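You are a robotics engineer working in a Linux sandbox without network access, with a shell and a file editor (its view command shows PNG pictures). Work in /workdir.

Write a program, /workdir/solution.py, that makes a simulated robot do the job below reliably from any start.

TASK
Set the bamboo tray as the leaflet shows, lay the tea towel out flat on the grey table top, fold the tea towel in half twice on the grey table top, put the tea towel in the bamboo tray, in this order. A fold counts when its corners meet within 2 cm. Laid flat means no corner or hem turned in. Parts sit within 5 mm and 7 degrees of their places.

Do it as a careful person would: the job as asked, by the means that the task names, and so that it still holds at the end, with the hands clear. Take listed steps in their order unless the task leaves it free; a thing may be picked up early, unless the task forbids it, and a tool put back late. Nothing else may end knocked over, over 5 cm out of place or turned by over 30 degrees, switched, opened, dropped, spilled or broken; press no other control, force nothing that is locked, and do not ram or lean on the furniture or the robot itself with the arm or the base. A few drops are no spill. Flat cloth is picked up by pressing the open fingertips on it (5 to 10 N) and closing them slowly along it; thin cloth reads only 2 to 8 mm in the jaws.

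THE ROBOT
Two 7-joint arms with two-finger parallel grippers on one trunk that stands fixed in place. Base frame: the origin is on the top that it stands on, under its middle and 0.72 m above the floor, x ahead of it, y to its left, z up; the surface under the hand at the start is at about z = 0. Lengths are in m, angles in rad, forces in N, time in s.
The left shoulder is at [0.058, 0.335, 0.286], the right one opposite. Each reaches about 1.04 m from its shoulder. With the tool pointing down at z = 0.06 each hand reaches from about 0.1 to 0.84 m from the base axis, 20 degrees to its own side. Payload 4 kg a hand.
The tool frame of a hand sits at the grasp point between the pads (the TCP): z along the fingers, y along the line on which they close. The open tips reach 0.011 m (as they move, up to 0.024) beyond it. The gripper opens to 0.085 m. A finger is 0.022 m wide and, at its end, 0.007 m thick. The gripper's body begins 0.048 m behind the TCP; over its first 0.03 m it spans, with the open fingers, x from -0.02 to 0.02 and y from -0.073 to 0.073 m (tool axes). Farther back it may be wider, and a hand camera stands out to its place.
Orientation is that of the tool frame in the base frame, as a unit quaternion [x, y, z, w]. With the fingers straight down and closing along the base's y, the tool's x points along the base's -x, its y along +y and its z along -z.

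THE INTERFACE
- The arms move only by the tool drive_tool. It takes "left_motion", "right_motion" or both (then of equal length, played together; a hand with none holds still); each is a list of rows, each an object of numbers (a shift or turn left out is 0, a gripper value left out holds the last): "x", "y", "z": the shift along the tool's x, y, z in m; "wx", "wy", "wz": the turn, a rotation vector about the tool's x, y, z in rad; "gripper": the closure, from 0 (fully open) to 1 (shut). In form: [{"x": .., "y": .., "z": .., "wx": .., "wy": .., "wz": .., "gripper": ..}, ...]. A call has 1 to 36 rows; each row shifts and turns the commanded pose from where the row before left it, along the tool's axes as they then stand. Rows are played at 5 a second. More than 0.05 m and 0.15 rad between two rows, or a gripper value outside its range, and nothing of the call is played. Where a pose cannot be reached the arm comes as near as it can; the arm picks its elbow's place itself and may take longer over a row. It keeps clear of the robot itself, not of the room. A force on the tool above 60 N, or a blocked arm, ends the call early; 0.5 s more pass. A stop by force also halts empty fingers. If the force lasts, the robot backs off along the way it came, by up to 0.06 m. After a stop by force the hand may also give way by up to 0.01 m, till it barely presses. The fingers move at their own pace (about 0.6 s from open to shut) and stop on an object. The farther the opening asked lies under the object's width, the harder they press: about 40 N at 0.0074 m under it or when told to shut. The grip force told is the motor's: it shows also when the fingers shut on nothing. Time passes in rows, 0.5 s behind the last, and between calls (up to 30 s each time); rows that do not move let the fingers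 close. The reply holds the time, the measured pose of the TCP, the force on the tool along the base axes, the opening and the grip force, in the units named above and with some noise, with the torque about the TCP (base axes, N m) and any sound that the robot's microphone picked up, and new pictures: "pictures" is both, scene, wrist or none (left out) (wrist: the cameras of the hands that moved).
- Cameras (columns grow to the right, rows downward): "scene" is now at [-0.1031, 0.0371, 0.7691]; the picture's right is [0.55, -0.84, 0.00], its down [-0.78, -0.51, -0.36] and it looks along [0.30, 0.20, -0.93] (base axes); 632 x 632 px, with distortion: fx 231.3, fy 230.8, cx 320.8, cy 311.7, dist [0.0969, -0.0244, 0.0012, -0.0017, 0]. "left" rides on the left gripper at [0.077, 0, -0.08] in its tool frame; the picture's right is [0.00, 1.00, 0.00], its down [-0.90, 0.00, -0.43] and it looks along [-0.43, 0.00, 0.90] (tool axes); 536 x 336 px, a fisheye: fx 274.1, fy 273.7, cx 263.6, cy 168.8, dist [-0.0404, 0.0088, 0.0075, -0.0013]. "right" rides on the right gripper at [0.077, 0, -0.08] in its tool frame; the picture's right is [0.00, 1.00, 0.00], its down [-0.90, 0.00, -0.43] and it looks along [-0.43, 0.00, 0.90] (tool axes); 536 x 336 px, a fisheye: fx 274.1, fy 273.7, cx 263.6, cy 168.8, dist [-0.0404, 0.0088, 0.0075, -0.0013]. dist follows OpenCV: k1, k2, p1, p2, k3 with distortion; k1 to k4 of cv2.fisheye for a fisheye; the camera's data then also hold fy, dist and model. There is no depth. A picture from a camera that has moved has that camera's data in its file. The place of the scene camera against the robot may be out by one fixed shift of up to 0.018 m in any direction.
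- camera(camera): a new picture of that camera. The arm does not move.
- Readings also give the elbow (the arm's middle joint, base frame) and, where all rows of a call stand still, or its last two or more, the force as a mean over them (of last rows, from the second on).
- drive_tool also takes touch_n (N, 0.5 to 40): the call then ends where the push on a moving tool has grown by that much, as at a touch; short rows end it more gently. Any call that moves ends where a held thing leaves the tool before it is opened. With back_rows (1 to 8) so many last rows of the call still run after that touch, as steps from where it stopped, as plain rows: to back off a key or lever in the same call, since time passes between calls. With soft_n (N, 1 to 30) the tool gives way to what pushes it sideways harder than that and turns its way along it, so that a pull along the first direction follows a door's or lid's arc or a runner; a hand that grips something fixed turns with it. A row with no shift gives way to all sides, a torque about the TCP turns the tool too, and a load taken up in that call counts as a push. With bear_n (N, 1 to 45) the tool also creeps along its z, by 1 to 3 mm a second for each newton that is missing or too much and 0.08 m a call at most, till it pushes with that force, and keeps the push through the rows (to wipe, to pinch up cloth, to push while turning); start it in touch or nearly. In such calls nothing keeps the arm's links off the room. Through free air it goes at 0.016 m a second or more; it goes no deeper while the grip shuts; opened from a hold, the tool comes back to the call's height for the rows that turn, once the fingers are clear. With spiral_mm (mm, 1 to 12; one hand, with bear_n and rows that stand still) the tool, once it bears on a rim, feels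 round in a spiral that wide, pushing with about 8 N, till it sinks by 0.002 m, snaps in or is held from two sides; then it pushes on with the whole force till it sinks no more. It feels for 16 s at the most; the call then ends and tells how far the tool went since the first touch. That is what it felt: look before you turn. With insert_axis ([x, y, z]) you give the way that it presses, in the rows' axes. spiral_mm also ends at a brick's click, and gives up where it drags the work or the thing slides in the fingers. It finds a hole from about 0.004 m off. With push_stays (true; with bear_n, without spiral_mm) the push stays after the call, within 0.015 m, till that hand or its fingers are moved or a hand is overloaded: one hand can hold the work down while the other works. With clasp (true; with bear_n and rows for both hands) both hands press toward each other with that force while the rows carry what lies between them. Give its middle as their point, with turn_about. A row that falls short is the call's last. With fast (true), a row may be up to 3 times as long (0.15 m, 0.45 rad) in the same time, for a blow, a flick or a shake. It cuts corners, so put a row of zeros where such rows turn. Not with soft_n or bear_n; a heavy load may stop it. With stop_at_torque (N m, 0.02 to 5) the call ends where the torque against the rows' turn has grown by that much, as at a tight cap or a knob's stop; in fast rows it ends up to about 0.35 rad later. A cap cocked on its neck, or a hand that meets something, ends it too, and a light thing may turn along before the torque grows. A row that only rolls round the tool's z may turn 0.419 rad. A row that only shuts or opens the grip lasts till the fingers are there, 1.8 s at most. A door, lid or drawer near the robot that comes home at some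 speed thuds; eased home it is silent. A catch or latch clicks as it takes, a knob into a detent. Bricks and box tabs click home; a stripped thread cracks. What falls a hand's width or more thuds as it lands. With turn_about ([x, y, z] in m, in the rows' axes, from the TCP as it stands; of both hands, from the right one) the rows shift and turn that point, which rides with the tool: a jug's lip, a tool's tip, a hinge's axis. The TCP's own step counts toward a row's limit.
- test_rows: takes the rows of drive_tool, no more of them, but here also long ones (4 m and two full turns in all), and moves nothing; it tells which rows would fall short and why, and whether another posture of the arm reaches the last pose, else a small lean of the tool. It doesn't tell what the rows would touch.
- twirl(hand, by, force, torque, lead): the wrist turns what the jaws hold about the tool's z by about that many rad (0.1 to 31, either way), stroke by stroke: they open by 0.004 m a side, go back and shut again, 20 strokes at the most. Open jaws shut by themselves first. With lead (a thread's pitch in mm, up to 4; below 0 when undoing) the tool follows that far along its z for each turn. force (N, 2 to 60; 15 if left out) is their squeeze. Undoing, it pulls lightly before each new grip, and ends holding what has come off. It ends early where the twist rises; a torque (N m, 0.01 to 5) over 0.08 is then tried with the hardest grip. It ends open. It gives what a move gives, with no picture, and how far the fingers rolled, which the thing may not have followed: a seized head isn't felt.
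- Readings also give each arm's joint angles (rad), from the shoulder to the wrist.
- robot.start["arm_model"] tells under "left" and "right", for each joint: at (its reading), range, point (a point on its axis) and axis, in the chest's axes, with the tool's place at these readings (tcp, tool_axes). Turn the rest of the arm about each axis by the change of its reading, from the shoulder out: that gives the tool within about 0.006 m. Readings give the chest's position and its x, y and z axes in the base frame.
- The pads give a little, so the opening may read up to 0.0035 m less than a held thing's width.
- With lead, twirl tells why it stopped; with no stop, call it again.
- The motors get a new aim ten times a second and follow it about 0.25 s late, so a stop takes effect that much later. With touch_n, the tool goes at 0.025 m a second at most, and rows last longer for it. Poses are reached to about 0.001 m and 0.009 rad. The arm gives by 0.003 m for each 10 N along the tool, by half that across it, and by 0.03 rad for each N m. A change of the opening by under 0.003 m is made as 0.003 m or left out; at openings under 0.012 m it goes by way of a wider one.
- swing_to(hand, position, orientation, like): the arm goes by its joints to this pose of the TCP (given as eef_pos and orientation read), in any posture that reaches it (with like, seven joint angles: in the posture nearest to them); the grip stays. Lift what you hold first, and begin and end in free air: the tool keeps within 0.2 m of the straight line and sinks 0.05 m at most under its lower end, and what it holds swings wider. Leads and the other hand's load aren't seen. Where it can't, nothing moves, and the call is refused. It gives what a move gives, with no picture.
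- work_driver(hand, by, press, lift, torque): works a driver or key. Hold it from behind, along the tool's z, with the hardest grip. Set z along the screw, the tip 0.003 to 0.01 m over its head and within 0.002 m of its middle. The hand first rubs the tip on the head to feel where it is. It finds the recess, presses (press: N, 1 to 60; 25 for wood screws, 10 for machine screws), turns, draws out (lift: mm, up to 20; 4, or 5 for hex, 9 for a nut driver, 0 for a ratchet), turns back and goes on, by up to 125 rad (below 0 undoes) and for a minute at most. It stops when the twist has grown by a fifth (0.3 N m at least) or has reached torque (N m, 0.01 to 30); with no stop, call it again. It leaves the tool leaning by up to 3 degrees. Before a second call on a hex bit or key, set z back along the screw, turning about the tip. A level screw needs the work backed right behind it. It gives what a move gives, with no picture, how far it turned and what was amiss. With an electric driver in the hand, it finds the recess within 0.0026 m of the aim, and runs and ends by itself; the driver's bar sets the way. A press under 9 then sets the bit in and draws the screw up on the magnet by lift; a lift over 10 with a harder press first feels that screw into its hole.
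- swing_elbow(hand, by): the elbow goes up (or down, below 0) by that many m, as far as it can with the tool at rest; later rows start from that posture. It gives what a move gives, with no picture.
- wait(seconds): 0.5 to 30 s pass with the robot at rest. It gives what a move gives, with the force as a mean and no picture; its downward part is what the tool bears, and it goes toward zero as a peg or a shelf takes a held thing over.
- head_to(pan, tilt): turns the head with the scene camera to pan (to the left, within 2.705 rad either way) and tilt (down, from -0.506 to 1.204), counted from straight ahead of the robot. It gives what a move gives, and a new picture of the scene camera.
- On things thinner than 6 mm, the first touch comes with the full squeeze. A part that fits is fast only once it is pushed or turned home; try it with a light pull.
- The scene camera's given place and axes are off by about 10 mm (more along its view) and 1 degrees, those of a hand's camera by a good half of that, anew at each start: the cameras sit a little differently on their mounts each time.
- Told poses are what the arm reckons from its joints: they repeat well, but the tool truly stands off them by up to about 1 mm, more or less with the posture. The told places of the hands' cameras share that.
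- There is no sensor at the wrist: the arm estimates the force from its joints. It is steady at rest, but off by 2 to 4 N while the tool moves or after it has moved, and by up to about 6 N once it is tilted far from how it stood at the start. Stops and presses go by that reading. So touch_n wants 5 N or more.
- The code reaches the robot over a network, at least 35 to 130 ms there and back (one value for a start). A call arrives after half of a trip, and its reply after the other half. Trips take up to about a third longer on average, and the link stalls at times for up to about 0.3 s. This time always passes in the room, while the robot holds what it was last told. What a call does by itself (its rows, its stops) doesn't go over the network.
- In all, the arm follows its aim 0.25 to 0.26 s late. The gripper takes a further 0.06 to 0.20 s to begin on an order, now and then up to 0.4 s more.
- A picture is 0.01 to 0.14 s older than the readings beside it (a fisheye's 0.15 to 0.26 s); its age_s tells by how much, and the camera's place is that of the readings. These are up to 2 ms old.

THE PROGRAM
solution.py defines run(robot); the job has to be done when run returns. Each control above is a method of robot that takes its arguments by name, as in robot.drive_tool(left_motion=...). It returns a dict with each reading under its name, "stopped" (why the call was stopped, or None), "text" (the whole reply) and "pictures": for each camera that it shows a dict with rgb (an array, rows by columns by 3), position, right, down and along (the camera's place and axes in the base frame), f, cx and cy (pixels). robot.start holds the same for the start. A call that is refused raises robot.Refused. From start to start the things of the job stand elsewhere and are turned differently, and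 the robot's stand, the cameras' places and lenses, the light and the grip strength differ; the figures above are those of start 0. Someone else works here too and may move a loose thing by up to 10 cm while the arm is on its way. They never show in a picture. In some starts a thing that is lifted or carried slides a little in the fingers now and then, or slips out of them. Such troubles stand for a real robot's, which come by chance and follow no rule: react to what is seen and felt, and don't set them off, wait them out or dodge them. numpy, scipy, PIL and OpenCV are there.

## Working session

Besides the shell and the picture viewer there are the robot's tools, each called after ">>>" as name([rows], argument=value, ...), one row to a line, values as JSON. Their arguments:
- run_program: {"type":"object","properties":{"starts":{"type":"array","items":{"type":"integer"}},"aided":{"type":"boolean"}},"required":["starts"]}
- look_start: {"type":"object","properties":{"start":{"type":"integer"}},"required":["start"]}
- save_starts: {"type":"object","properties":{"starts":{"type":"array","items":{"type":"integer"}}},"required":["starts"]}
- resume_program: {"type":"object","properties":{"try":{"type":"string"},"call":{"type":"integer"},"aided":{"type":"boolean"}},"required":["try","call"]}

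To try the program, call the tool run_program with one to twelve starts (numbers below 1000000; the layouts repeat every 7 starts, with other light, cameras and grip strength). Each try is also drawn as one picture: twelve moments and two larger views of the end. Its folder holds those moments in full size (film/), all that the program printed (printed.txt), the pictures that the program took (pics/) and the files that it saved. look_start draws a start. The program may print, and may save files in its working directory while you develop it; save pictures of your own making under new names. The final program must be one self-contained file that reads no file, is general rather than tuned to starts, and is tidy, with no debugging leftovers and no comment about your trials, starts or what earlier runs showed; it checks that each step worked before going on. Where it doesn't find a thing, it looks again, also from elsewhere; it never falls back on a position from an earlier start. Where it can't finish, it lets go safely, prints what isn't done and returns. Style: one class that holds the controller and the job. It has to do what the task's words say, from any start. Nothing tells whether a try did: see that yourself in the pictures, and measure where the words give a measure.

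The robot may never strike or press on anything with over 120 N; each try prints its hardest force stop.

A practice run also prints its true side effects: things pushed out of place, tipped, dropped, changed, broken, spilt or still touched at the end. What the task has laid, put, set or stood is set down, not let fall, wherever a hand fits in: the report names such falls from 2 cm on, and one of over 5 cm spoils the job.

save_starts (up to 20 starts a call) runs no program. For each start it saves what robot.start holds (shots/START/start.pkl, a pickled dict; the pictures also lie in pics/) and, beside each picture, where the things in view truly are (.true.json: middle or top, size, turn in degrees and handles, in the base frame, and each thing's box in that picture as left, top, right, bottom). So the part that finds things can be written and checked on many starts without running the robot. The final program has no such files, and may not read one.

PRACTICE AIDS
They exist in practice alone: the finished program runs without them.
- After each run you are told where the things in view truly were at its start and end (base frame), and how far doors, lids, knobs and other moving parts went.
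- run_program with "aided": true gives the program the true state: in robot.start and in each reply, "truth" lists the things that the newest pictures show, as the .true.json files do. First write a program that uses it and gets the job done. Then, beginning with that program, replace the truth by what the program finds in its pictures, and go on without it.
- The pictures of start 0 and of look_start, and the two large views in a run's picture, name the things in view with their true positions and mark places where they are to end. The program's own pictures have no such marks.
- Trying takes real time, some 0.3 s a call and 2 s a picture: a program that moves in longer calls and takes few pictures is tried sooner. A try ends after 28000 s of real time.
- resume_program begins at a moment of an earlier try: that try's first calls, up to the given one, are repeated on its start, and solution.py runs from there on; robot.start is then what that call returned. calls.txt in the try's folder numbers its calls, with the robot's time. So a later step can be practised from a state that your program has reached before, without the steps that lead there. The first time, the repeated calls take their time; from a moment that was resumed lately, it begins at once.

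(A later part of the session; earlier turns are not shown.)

```bash
cd /workdir; mkdir -p dev; cat > dev/base.py <<'EOF'
import numpy as np, cv2, pickle
from scipy.spatial.transform import Rotation as Rot

def unit(v):
    v=np.asarray(v,float); return v/np.linalg.norm(v)
def down(yaw, lean=0.0):
    """fingers down; camera side (tool x) points along yaw; lean>0 tips the fingers toward tool x"""
    x=np.array([np.cos(yaw),np.sin(yaw),0.]); z=np.array([0,0,-1.])
    R=np.column_stack([x,np.cross(z,x),z])
    return R@Rot.from_rotvec([0,lean,0]).as_matrix()
class B:
    def __init__(s,robot):
        s.r=robot; s.last=robot.start; s.n=0; s.log=[]
    def pose(s,h):
        return np.array(s.last[h+'_eef_pos'],float), Rot.from_quat(s.last[h+'_orientation']).as_matrix()
    def rows(s,h,way,step=0.04,turn=0.13):
        p,R=s.pose(h); out=[]
        for w in way:
            q,Q=np.array(w[0],float),w[1]
            rv=Rot.from_matrix(R.T@Q).as_rotvec()
            n=max(1,int(np.ceil(max(np.linalg.norm(q-p)/step,np.linalg.norm(rv)/turn))))
            d=(q-p)/n; dR=Rot.from_rotvec(rv/n).as_matrix()
            for i in range(n):
                l=R.T@d
                row=dict(x=l[0],y=l[1],z=l[2],wx=rv[0]/n,wy=rv[1]/n,wz=rv[2]/n)
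                if len(w)>2 and w[2] is not None: row['gripper']=w[2]
                out.append({k:float(v) for k,v in row.items()}); R=R@dR
            p=q
        return out
    def go(s,h,way,step=0.04,turn=0.13,**kw):
        rows=s.rows(h,way,step,turn)
        for i in range(0,len(rows),36):
            s.last=s.r.drive_tool(**{h+'_motion':rows[i:i+36]},**kw)
            if s.last['stopped']: print('stopped',s.last['stopped']); break
        p,R=s.pose(h)
        print(h,'at',np.round(p,4),'err',np.round(p-way[-1][0],4),round(Rot.from_matrix(R.T@way[-1][1]).magnitude(),3),'q',s.last[h+'_joint angles'],'F',s.last[h+'_wrist_force'],'w',s.last[h+'_width'],'t',s.last['time_s'])
        return s.last
    def shot(s,c,tag=None):
        r=s.r.camera(camera=c); pic=r['pictures'][c]
        s.n+=1
        pickle.dump(dict(pic=pic,truth=r.get('truth'),reading={k:v for k,v in s.last.items() if k not in('pictures','truth')}),open(f'{tag or "shot"}_{s.n:03d}_{c}.pkl','wb'))
        return pic
EOF
cat dev/base.py > solution.py; cat >> solution.py <<'EOF'
def run(robot):
    b=B(robot)
    p,R=b.pose('left')
    b.go('left',[([0.55,0.62,0.4],R)])
    p,R=b.pose('right')
    b.go('right',[([0.42,0.25,0.33],down(np.radians(135),0.3))])
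    b.go('right',[([0.33,0.45,0.22],down(np.radians(135),1.2))])
    b.shot('right')
    b.go('right',[([0.25,0.43,0.17],down(np.radians(135),1.35))])
    b.shot('right')
    b.go('right',[([0.35,0.53,0.17],down(np.radians(135),1.35))])
    b.shot('right')
    b.go('right',[([0.35,0.53,0.1],down(np.radians(135),1.25))])
    b.shot('right')
    r=b.shot('scene')
    print(robot.camera(camera='left')['text'])
EOF
```

```text
(no output)
```

>>> run_program(starts=[0], aided=true)

```text
start 0: the program ran to its end; ended at 12 s after 12 calls; force stops 0; side effects: none; picture: runs/003_start0/film.png
truly, at the start (base frame, m): brewing cup middle [0.418, 0.117, 0.037], turned 32.0 degrees; steel infuser middle [0.283, 0.031, 0.032], turned 32.0 degrees; china lid middle [0.403, 0.01, 0.021], turned 32.0 degrees; tasting bowl middle [0.327, -0.038, 0.027], turned 32.0 degrees; sample jar middle [0.472, 0.051, 0.032], turned 32.0 degrees; sand timer middle [0.348, 0.078, 0.042], turned 32.0 degrees; tea towel middle [0.589, 0.655, 0.017], its own corners [[0.648, 0.542, 0.001], [0.747, 0.611, 0.001], [0.558, 0.821, 0.001], [0.446, 0.727, 0.001]], 43% lying open; grey table top top [0.235, 0.288, 0.0], turned -135.0 degrees; bamboo tray top [0.589, 0.309, 0.006], turned 45.0 degrees; short parts board middle [0.372, 0.04, 0.003], turned 32.0 degrees; tasting leaflet middle [0.19, 0.602, 0.133], turned 45.0 degrees; bamboo tray middle [0.56, 0.338, 0.012], turned 45.0 degrees
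truly, at the end (base frame, m): brewing cup middle [0.418, 0.117, 0.037], turned 32.0 degrees; steel infuser middle [0.283, 0.031, 0.032], turned 32.0 degrees; china lid middle [0.403, 0.01, 0.021], turned 32.0 degrees; tasting bowl middle [0.327, -0.038, 0.027], turned 32.0 degrees; sand timer middle [0.348, 0.078, 0.042], turned 32.0 degrees; tea towel middle [0.589, 0.655, 0.017], its own corners [[0.648, 0.542, 0.001], [0.747, 0.611, 0.001], [0.558, 0.821, 0.001], [0.446, 0.727, 0.001]], 43% lying open; grey table top top [0.235, 0.288, 0.0], turned -135.0 degrees; bamboo tray top [0.589, 0.309, 0.006], turned 45.0 degrees; tasting leaflet middle [0.19, 0.602, 0.133], turned 45.0 degrees; bamboo tray middle [0.56, 0.338, 0.012], turned 45.0 degrees
left at [0.5498 0.6204 0.4001] err [-0.0002  0.0004  0.0001] 0.005 q [-0.414, 0.71, 0.435, 0.543, -0.293, 1.923, -2.494] F [0.4, 1.0, 2.1] w 0.0852 t 1.7
right at [0.4152 0.2312 0.3229] err [-0.0048 -0.0188 -0.0071] 0.076 q [0.88, 1.079, 0.049, 0.042, -0.347, 1.99, 1.424] F [-0.6, -0.4, -2.1] w 0.0852 t 4.2
right at [0.342  0.4117 0.2367] err [ 0.012  -0.0383  0.0167] 0.155 q [0.86, 1.412, -0.14, 0.04, -0.902, 1.566, 1.443] F [-0.5, 1.5, -1.6] w 0.0852 t 6.8
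right at [0.2498 0.43   0.17  ] err [-0.0002  0.      0.    ] 0.006 q [0.815, 1.344, -0.38, 0.77, -1.098, 1.183, 2.007] F [-1.8, 0.3, -1.7] w 0.0852 t 8.9
right at [0.2911 0.4703 0.1706] err [-0.0589 -0.0597  0.0006] 0.01 q [0.918, 1.627, -0.29, 0.037, -1.072, 1.403, 1.63] F [0.2, 0.6, -1.4] w 0.0852 t 10.6
right at [0.2918 0.4707 0.1694] err [-0.0582 -0.0593  0.0694] 0.102 q [0.92, 1.635, -0.29, 0.019, -1.072, 1.405, 1.623] F [0.3, 0.8, -1.3] w 0.0852 t 11.7
taken
```

```bash
cd /workdir; ls -R runs/003_start0; cat runs/003_start0/calls.txt; python3 -c "
import cv2,glob,numpy as np
fs=sorted(glob.glob('runs/003_start0/pics/*right.png'))[1:5]
print(fs)
ims=[cv2.resize(cv2.imread(f),None,fx=1.5,fy=1.5,interpolation=cv2.INTER_CUBIC) for f in fs]
cv2.imwrite('v/a.png',np.vstack([np.hstack(ims[:2]),np.hstack(ims[2:4])]))
"
```

```text
runs/003_start0:
calls.txt
film
film.png
pics
printed.txt
shot_001_right.pkl
shot_002_right.pkl
shot_003_right.pkl
shot_004_right.pkl
shot_005_scene.pkl
solution.py

runs/003_start0/film:
00_0s.png
01_0s.png
02_7s.png
03_7s.png
04_7s.png
05_7s.png
06_12s.png
07_12s.png
08_12s.png
09_12s.png
10_12s.png
11_12s.png

runs/003_start0/pics:
000_left.json
000_left.png
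000_right.json
000_right.png
000_scene.json
000_scene.png
005_right.json
005_right.png
007_right.json
007_right.png
009_right.json
009_right.png
011_right.json
011_right.png
012_scene.json
012_scene.png
013_left.json
013_left.png
1 1.7 s drive_tool
2 4.2 s drive_tool
3 6.8 s drive_tool
4 6.8 s camera
5 8.9 s drive_tool
6 9.0 s camera
7 10.6 s drive_tool
8 10.7 s camera
9 11.7 s drive_tool
10 11.8 s camera
11 11.9 s camera
12 12.0 s camera
['runs/003_start0/pics/005_right.png', 'runs/003_start0/pics/007_right.png', 'runs/003_start0/pics/009_right.png', 'runs/003_start0/pics/011_right.png']
```

View /workdir/runs/003_start0/film.png

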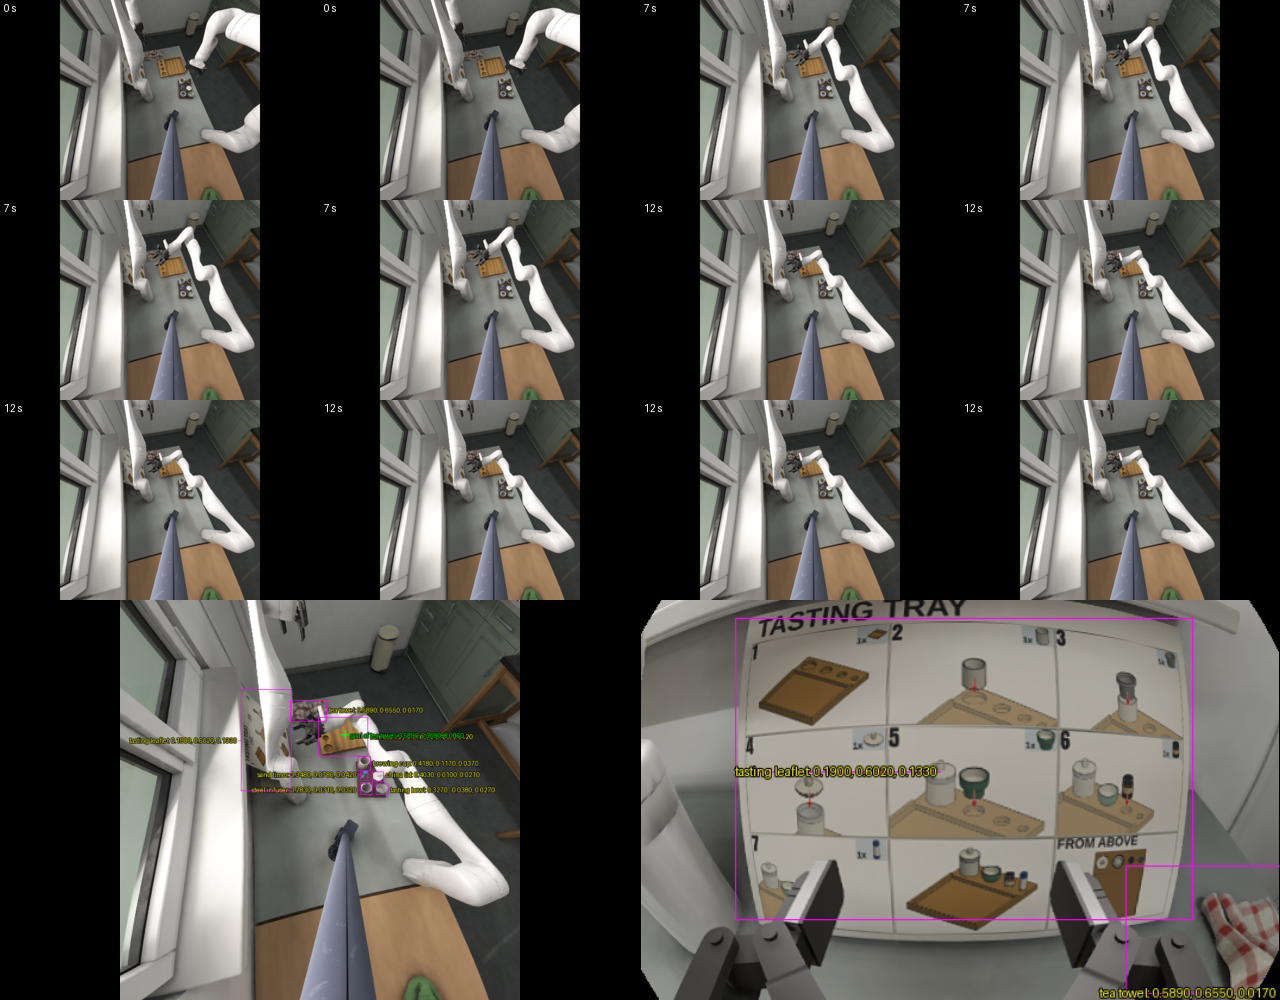

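View /workdir/v/a.png

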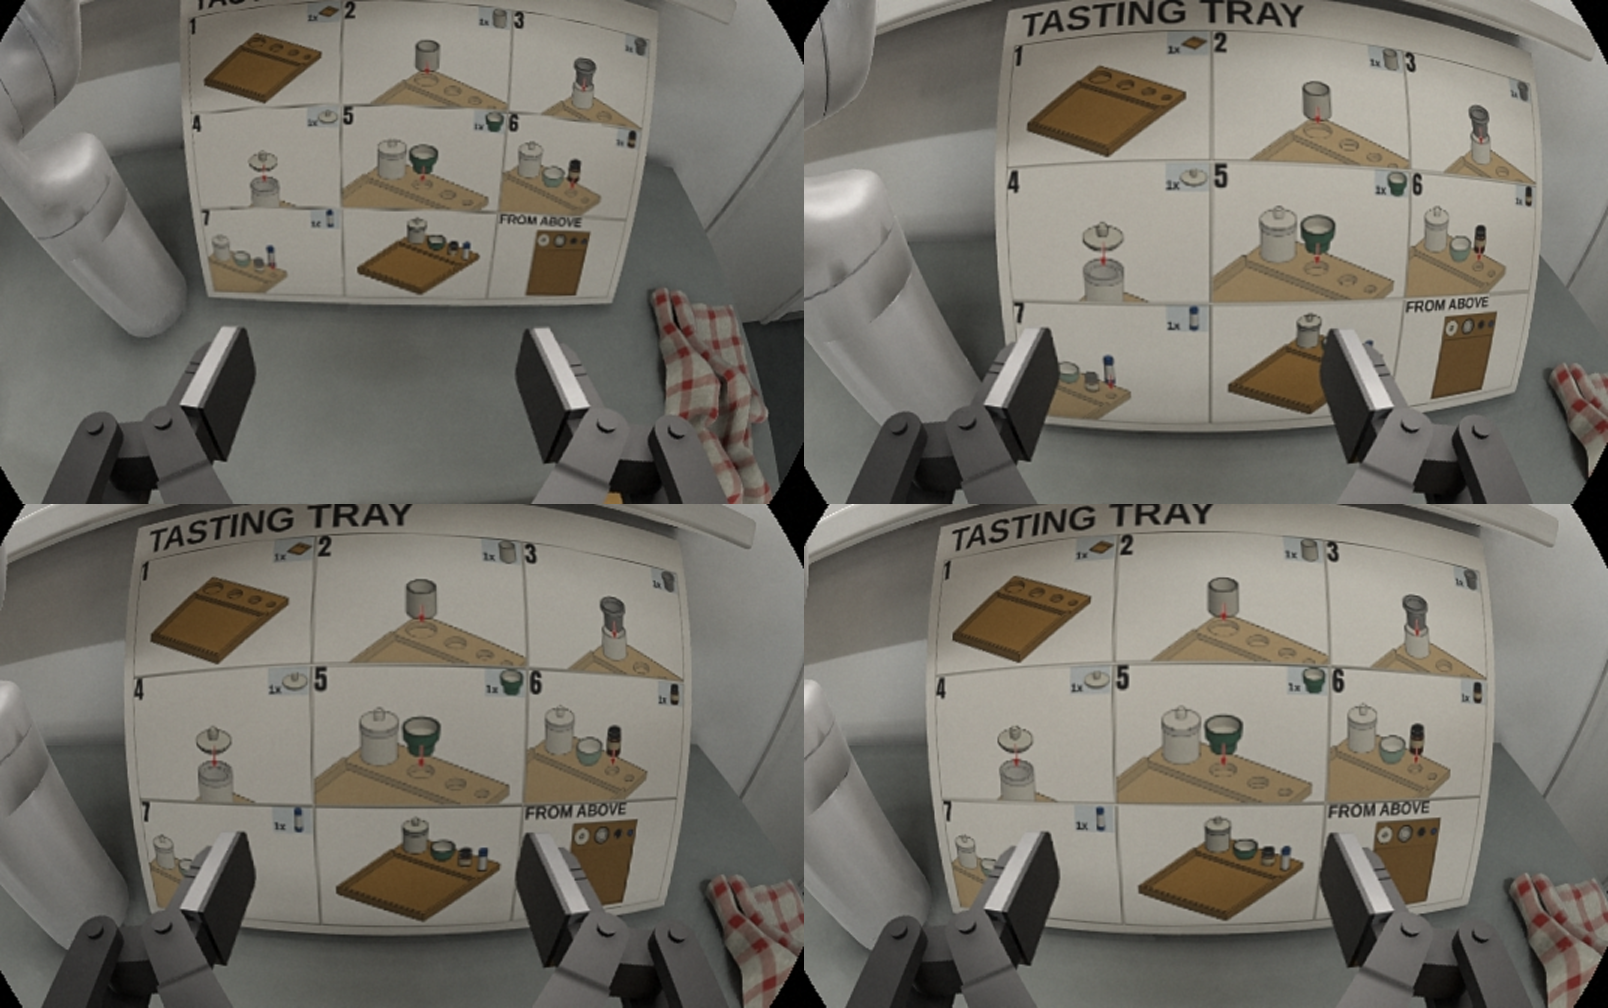

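```bash
cd /workdir; cat > dev/geo.py <<'EOF'
import numpy as np, cv2, pickle, json
from scipy.spatial.transform import Rotation as Rot
def project(pic,P):
    P=np.asarray(P,float)
    d=P-np.asarray(pic['position'])
    x=d@np.asarray(pic['right']); y=d@np.asarray(pic['down']); z=d@np.asarray(pic['along'])
    k=pic['dist']
    if pic['model']=='fisheye':
        r=np.hypot(x,y)+1e-12; t=np.arctan2(r,z); t2=t*t
        td=t*(1+t2*(k[0]+t2*(k[1]+t2*(k[2]+t2*k[3]))))
        a,b=x/r*td,y/r*td; bad=t>1.25
    else:
        bad=z<0.01; z=np.where(bad,1,z)
        a,b=x/z,y/z; r2=a*a+b*b; bad|=r2>3.5
        g=1+k[0]*r2+k[1]*r2*r2+k[4]*r2**3
        a,b=a*g+2*k[2]*a*b+k[3]*(r2+2*a*a), b*g+k[2]*(r2+2*b*b)+2*k[3]*a*b
    u=pic['f']*a+pic['cx']; v=pic['fy']*b+pic['cy']
    return np.stack([np.where(bad,-99,u),np.where(bad,-99,v)],-1)
U=np.array([1,1,0])/2**.5; V=np.array([-1,1,0])/2**.5
def uv(p): p=np.asarray(p,float); return np.stack([p[...,:2]@U[:2],p[...,:2]@V[:2]],-1)
def xy(u,v,z=0): return u*U+v*V+np.array([0,0,z])
def top(pic,u0,u1,v0,v1,res,z=0):
    us=np.arange(u0,u1,res); vs=np.arange(v1,v0,-res)
    uu,vv=np.meshgrid(us,vs)
    P=uu[...,None]*U+vv[...,None]*V; P[...,2]=z
    m=project(pic,P).astype(np.float32)
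    return cv2.remap(pic['rgb'],m[...,0],m[...,1],cv2.INTER_CUBIC)
def load(f):
    pic=json.load(open(f[:-4]+'.json')); pic['rgb']=cv2.imread(f)[...,::-1].copy(); return pic
def fk(m,q,chest=np.array([0,0,0.2859])):
    R=np.eye(3); t=np.zeros(3); pts=[]; axs=[]
    for p,a,q0,qq in zip(m['point'],m['axis'],m['at'],q):
        p=np.array(p);a=np.array(a)/np.linalg.norm(a)
        pts.append(R@p+t+chest); axs.append(R@a)
        r=Rot.from_rotvec(a*(qq-q0)).as_matrix()
        t=R@(p-r@p)+t; R=R@r
    return R@np.array(m['tcp'])+t+chest, R@np.array(m['tool_axes']).T, np.array(pts), np.array(axs)
EOF
python3 -c "
import sys; sys.path.insert(0,'dev')
from geo import *
d=pickle.load(open('shots/3/start.pkl','rb'))
im=top(d['pictures']['scene'],-0.35,1.05,-0.45,0.5,0.001)[...,::-1].copy()
for u in np.arange(-0.3,1.01,0.1):
    x=int((u+0.35)*1000); cv2.line(im,(x,0),(x,950),(0,255,255),1); cv2.putText(im,'%.1f'%u,(x,15),0,0.5,(0,255,255))
for v in np.arange(-0.4,0.51,0.1):
    y=int((0.5-v)*1000); cv2.line(im,(0,y),(1400,y),(0,255,255),1); cv2.putText(im,'%.1f'%v,(0,y),0,0.5,(0,255,255))
for c in [(0.06,0.33),(0.06,-0.33)]:
    u,v=uv(c)
    for r in (46,245,730): cv2.circle(im,(int((u+0.35)*1000),int((0.5-v)*1000)),r,(0,0,255),1)
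cv2.imwrite('v/a.png',im)
m=d['arm_model']['left']
p,R,pts,ax=fk(m,np.zeros(7)); print(p,R,pts,ax,sep='\n')
m=d['arm_model']['right']
p,R,pts,ax=fk(m,np.zeros(7)); print(p,R,pts,ax,sep='\n')
"
```

```text
[0.06004511 0.32865044 1.33057213]
[[-1.00000099e+00 -1.11370826e-04  8.90033767e-06]
 [ 1.12371033e-04 -1.00000099e+00  2.73625579e-05]
 [ 7.89726386e-06  2.63635499e-05  1.00000100e+00]]
[[0.06       0.33       0.1576    ]
 [0.06001048 0.33540369 0.2859    ]
 [0.06001492 0.34176783 0.49635293]
 [0.05995847 0.33543971 0.70667626]
 [0.05994378 0.32898644 0.91511754]
 [0.05992479 0.32885961 1.02107184]
 [0.0599859  0.3287044  1.18847187]]
[[ 0.00000000e+00  0.00000000e+00 -1.00000000e+00]
 [ 2.66428272e-05  1.00000000e+00  0.00000000e+00]
 [-4.42828302e-05  3.63898276e-05  9.99999998e-01]
 [ 1.34926363e-04  9.99999990e-01 -4.48239863e-05]
 [-1.44207123e-04  7.16242084e-05  9.99999987e-01]
 [ 8.47995072e-05  9.99999992e-01 -9.68609468e-05]
 [ 8.90032877e-06  2.73625305e-05  1.00000000e+00]]
[ 0.06017913 -0.32874493  1.33058181]
[[-1.00000010e+00 -2.30060625e-04  6.22847011e-06]
 [ 2.30360130e-04 -1.00000055e+00 -6.67935448e-05]
 [ 5.84385412e-06 -6.69121124e-05  1.00000054e+00]]
[[ 0.06       -0.33        0.1576    ]
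 [ 0.06000621 -0.33542033  0.2859    ]
 [ 0.05999005 -0.34169823  0.49633036]
 [ 0.06001504 -0.33537148  0.7067383 ]
 [ 0.06008764 -0.32903729  0.91511009]
 [ 0.06005117 -0.3288039   1.02108157]
 [ 0.06012087 -0.32867755  1.18848166]]
[[ 0.00000000e+00  0.00000000e+00  1.00000000e+00]
 [ 6.46559317e-05  9.99999998e-01  0.00000000e+00]
 [-1.01264264e-05 -2.07784076e-05 -1.00000000e+00]
 [ 1.13252617e-04  9.99999991e-01  7.48298588e-05]
 [ 6.00374099e-05  4.27639639e-05 -9.99999997e-01]
 [ 1.68058685e-04  9.99999984e-01  5.89528155e-05]
 [-6.22846671e-06  6.67935084e-05 -9.99999998e-01]]
```

View /workdir/v/a.png

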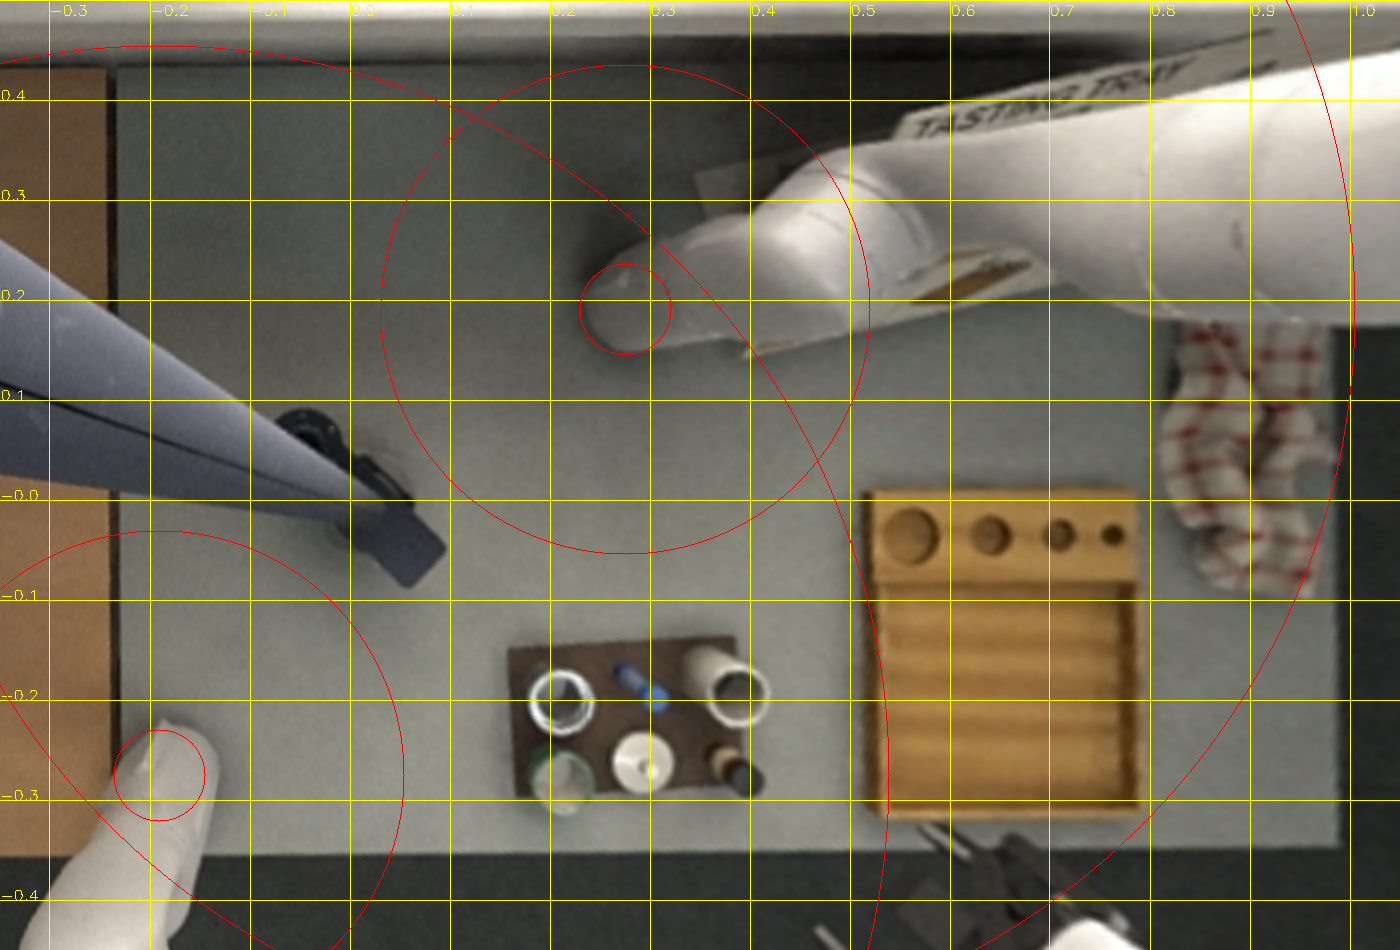

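```bash
cd /workdir; cat >> dev/base.py <<'EOF'
U=np.array([1,1,0])/2**.5; V=np.array([-1,1,0])/2**.5
def uv(p): p=np.asarray(p,float); return np.stack([p[...,:2]@U[:2],p[...,:2]@V[:2]],-1)
def xy(u,v,z=0): return u*U+v*V+np.array([0,0,z])
def D(a): return np.radians(a)
def towel(b,cam='scene'):
    r=b.r.camera(camera=cam)
    for t in r.get('truth',[]):
        if t['name']=='tea towel':
            c=np.array(t['own_corners']); print('  towel uvz',np.round(np.column_stack([uv(c),c[:,2]]),3).tolist(),'sides',np.round(np.linalg.norm(c-np.roll(c,1,0),axis=1),3),{k:v for k,v in t.items() if k not in('own_corners','box','name')})
EOF
cat dev/base.py > solution.py; cat >> solution.py <<'EOF'
import time
def run(robot):
    b=B(robot)
    R=down(D(225))
    b.go('left',[(xy(0.85,0.05,0.2),R)])
    b.shot('left')
    b.go('left',[(xy(0.86,0.12,0.1),R)])
    b.shot('left')
    b.go('left',[(xy(0.86,-0.03,0.1),R)])
    b.shot('left')
    R=down(D(225))
    b.go('left',[(xy(0.945,0.165,0.08),R,0.5)])
    b.shot('left')
    b.go('left',[(xy(0.945,0.165,0.035),R,0.5)])
    r=b.go('left',[(xy(0.945,0.165,0.0),R,0.5)],step=0.005,touch_n=6)
    print(r['text'])
    r=b.last=robot.drive_tool(left_motion=[dict(gripper=g) for g in np.linspace(0.5,1,8).tolist()]+[{}],bear_n=7)
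    print(r['text'])
    b.shot('left')
    b.go('left',[(xy(0.92,0.15,0.1),R)])
    b.shot('left')
    b.go('left',[(xy(0.85,0.05,0.3),R),(xy(0.7,-0.05,0.48),R),(xy(0.55,-0.1,0.48),R)])
    towel(b)
    b.shot('left')
    b.last=robot.wait(seconds=2)
    towel(b)
EOF
```

```text
(no output)
```

>>> run_program(starts=[0], aided=true)

```text
start 0: the program ran to its end; ended at 26 s after 19 calls; force stops 0; side effects: tea towel is still touched; picture: runs/004_start0/film.png
truly, at the start (base frame, m): brewing cup middle [0.418, 0.117, 0.037], turned 32.0 degrees; steel infuser middle [0.283, 0.031, 0.032], turned 32.0 degrees; china lid middle [0.403, 0.01, 0.021], turned 32.0 degrees; tasting bowl middle [0.327, -0.038, 0.027], turned 32.0 degrees; sample jar middle [0.472, 0.051, 0.032], turned 32.0 degrees; sand timer middle [0.348, 0.078, 0.042], turned 32.0 degrees; tea towel middle [0.589, 0.655, 0.017], its own corners [[0.648, 0.542, 0.001], [0.747, 0.611, 0.001], [0.558, 0.821, 0.001], [0.446, 0.727, 0.001]], 43% lying open; grey table top top [0.235, 0.288, 0.0], turned -135.0 degrees; bamboo tray top [0.589, 0.309, 0.006], turned 45.0 degrees; short parts board middle [0.372, 0.04, 0.003], turned 32.0 degrees; tasting leaflet middle [0.19, 0.602, 0.133], turned 45.0 degrees; bamboo tray middle [0.56, 0.338, 0.012], turned 45.0 degrees
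truly, at the end (base frame, m): brewing cup middle [0.418, 0.117, 0.037], turned 32.0 degrees; steel infuser middle [0.283, 0.031, 0.032], turned 32.0 degrees; china lid middle [0.403, 0.01, 0.021], turned 32.0 degrees; tasting bowl middle [0.327, -0.038, 0.027], turned 32.0 degrees; sample jar middle [0.472, 0.051, 0.032], turned 32.0 degrees; sand timer middle [0.348, 0.078, 0.042], turned 32.0 degrees; tea towel middle [0.526, 0.503, 0.211], its own corners [[0.566, 0.473, 0.019], [0.56, 0.563, 0.085], [0.564, 0.535, 0.405], [0.527, 0.529, 0.184]], 11% lying open; grey table top top [0.235, 0.288, 0.0], turned -135.0 degrees; bamboo tray top [0.589, 0.309, 0.006], turned 45.0 degrees; short parts board middle [0.372, 0.04, 0.003], turned 32.0 degrees; bamboo tray middle [0.56, 0.338, 0.012], turned 45.0 degrees
 0.0585, 0.2617]
right_orientation: [0.0, 1.0, 0.001, 0.001]
right_wrist_force: [0.0, -0.3, -0.5]
right_ft_torque: [0.02, 0.02, -0.02]
right_width: 0.0852
right_grip_force: 0.0
right_joint angles: [0.899, 0.483, 0.012, 1.368, -0.005, 1.288, 2.255]
right_elbow: [0.1858, -0.1802, 0.658]
left joints allow a turn about the tool's z of: [6.283, -0.175]
chest position: [-0.0001, -0.0, 0.2859]
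chest axes: [[1.0, 0.0, 0.0], [0.0, 1.0, 0.0], [0.0, 0.0, 1.0]]
head pan, tilt: [0.578, 1.201]
stopped in row 5 (left hand): the force on the tool changed by as much as was asked; the commanded pose now lies on the row's line, as far along as the tool got
time_s: 18.5
left_eef_pos: [0.5526, 0.7852, 0.0259]
left_orientation: [-0.383, 0.924, -0.002, 0.002]
left_wrist_force: [0.6, -2.6, 7.5]
left_mean force: [2.17, -1.66, 6.97]
left_ft_torque: [0.28, -0.03, 0.14]
left_width: 0.0089
left_grip_force: 34.4
left_joint angles: [-0.464, 1.239, 0.878, 0.866, -0.857, 1.321, -2.812]
left_elbow: [0.4139, 0.516, 0.4179]
right_eef_pos: [0.3721, 0.0585, 0.2617]
right_orientation: [0.0, 1.0, 0.001, 0.001]
right_wrist_force: [0.0, -0.3, -0.4]
right_mean force: [-0.01, -0.26, -0.43]
right_ft_torque: [0.02, 0.01, -0.02]
right_width: 0.0852
right_grip_force: 0.0
right_joint angles: [0.899, 0.483, 0.012, 1.368, -0.005, 1.288, 2.255]
right_elbow: [0.1858, -0.1802, 0.658]
left joints allow a turn about the tool's z of: [6.283, -0.175]
chest position: [-0.0001, -0.0, 0.2859]
chest axes: [[1.0, 0.0, 0.0001], [0.0, 1.0, 0.0001], [-0.0001, -0.0001, 1.0]]
head pan, tilt: [0.578, 1.201]
left at [0.5436 0.7563 0.097 ] err [-0.0009 -0.0003 -0.003 ] 0.009 q [-0.393, 1.103, 0.909, 0.962, -0.794, 1.381, -2.817] F [1.5, -0.2, 1.5] w 0.0089 t 19.8
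left at [0.5396 0.5161 0.4211] err [ 0.08    0.1979 -0.0589] 0.006 q [0.12, 0.754, 1.518, 0.824, -0.887, 2.054, -3.065] F [1.0, 0.7, 0.1] w 0.0089 t 22.8
  towel uvz [[0.734, -0.069, 0.019], [0.801, -0.009, 0.086], [0.777, -0.021, 0.405], [0.748, -0.007, 0.185]] sides [0.178 0.112 0.32  0.222] {'centre': [0.527, 0.504, 0.211], 'corners': [[0.555, 0.433, 0.066], [0.573, 0.56, 0.086], [0.455, 0.534, 0.185], [0.455, 0.5, 0.164]], 'top_z': 0.412, 'lies_open': 0.11}
  towel uvz [[0.735, -0.066, 0.019], [0.793, 0.001, 0.085], [0.777, -0.021, 0.405], [0.747, 0.001, 0.184]] sides [0.179 0.111 0.321 0.224] {'centre': [0.526, 0.503, 0.211], 'corners': [[0.564, 0.445, 0.067], [0.564, 0.56, 0.126], [0.45, 0.519, 0.185], [0.541, 0.423, 0.062]], 'top_z': 0.412, 'lies_open': 0.11}
```

```bash
cd /workdir; cat > dev/mont.py <<'EOF'
import sys,cv2,glob,numpy as np
# usage: mont.py out cols scale files...
out,cols,sc=sys.argv[1],int(sys.argv[2]),float(sys.argv[3]); fs=sys.argv[4:]
ims=[]
for f in fs:
    im=cv2.resize(cv2.imread(f),None,fx=sc,fy=sc,interpolation=cv2.INTER_CUBIC if sc>1 else cv2.INTER_AREA)
    cv2.putText(im,f.split('/')[-1][:-4],(4,14),0,0.5,(0,255,255),1); ims.append(im)
H=max(i.shape[0] for i in ims); W=max(i.shape[1] for i in ims)
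rows=(len(ims)+cols-1)//cols
o=np.zeros((rows*H,cols*W,3),np.uint8)
for k,i in enumerate(ims): o[k//cols*H:k//cols*H+i.shape[0],k%cols*W:k%cols*W+i.shape[1]]=i
cv2.imwrite(out,o)
EOF
R=$(ls -d runs/*|tail -1); python3 dev/mont.py v/a.png 3 1 $(ls $R/pics/*left.png | tail -n +2) $(ls $R/pics/*scene.png|tail -1)
```

```text
(no output)
```

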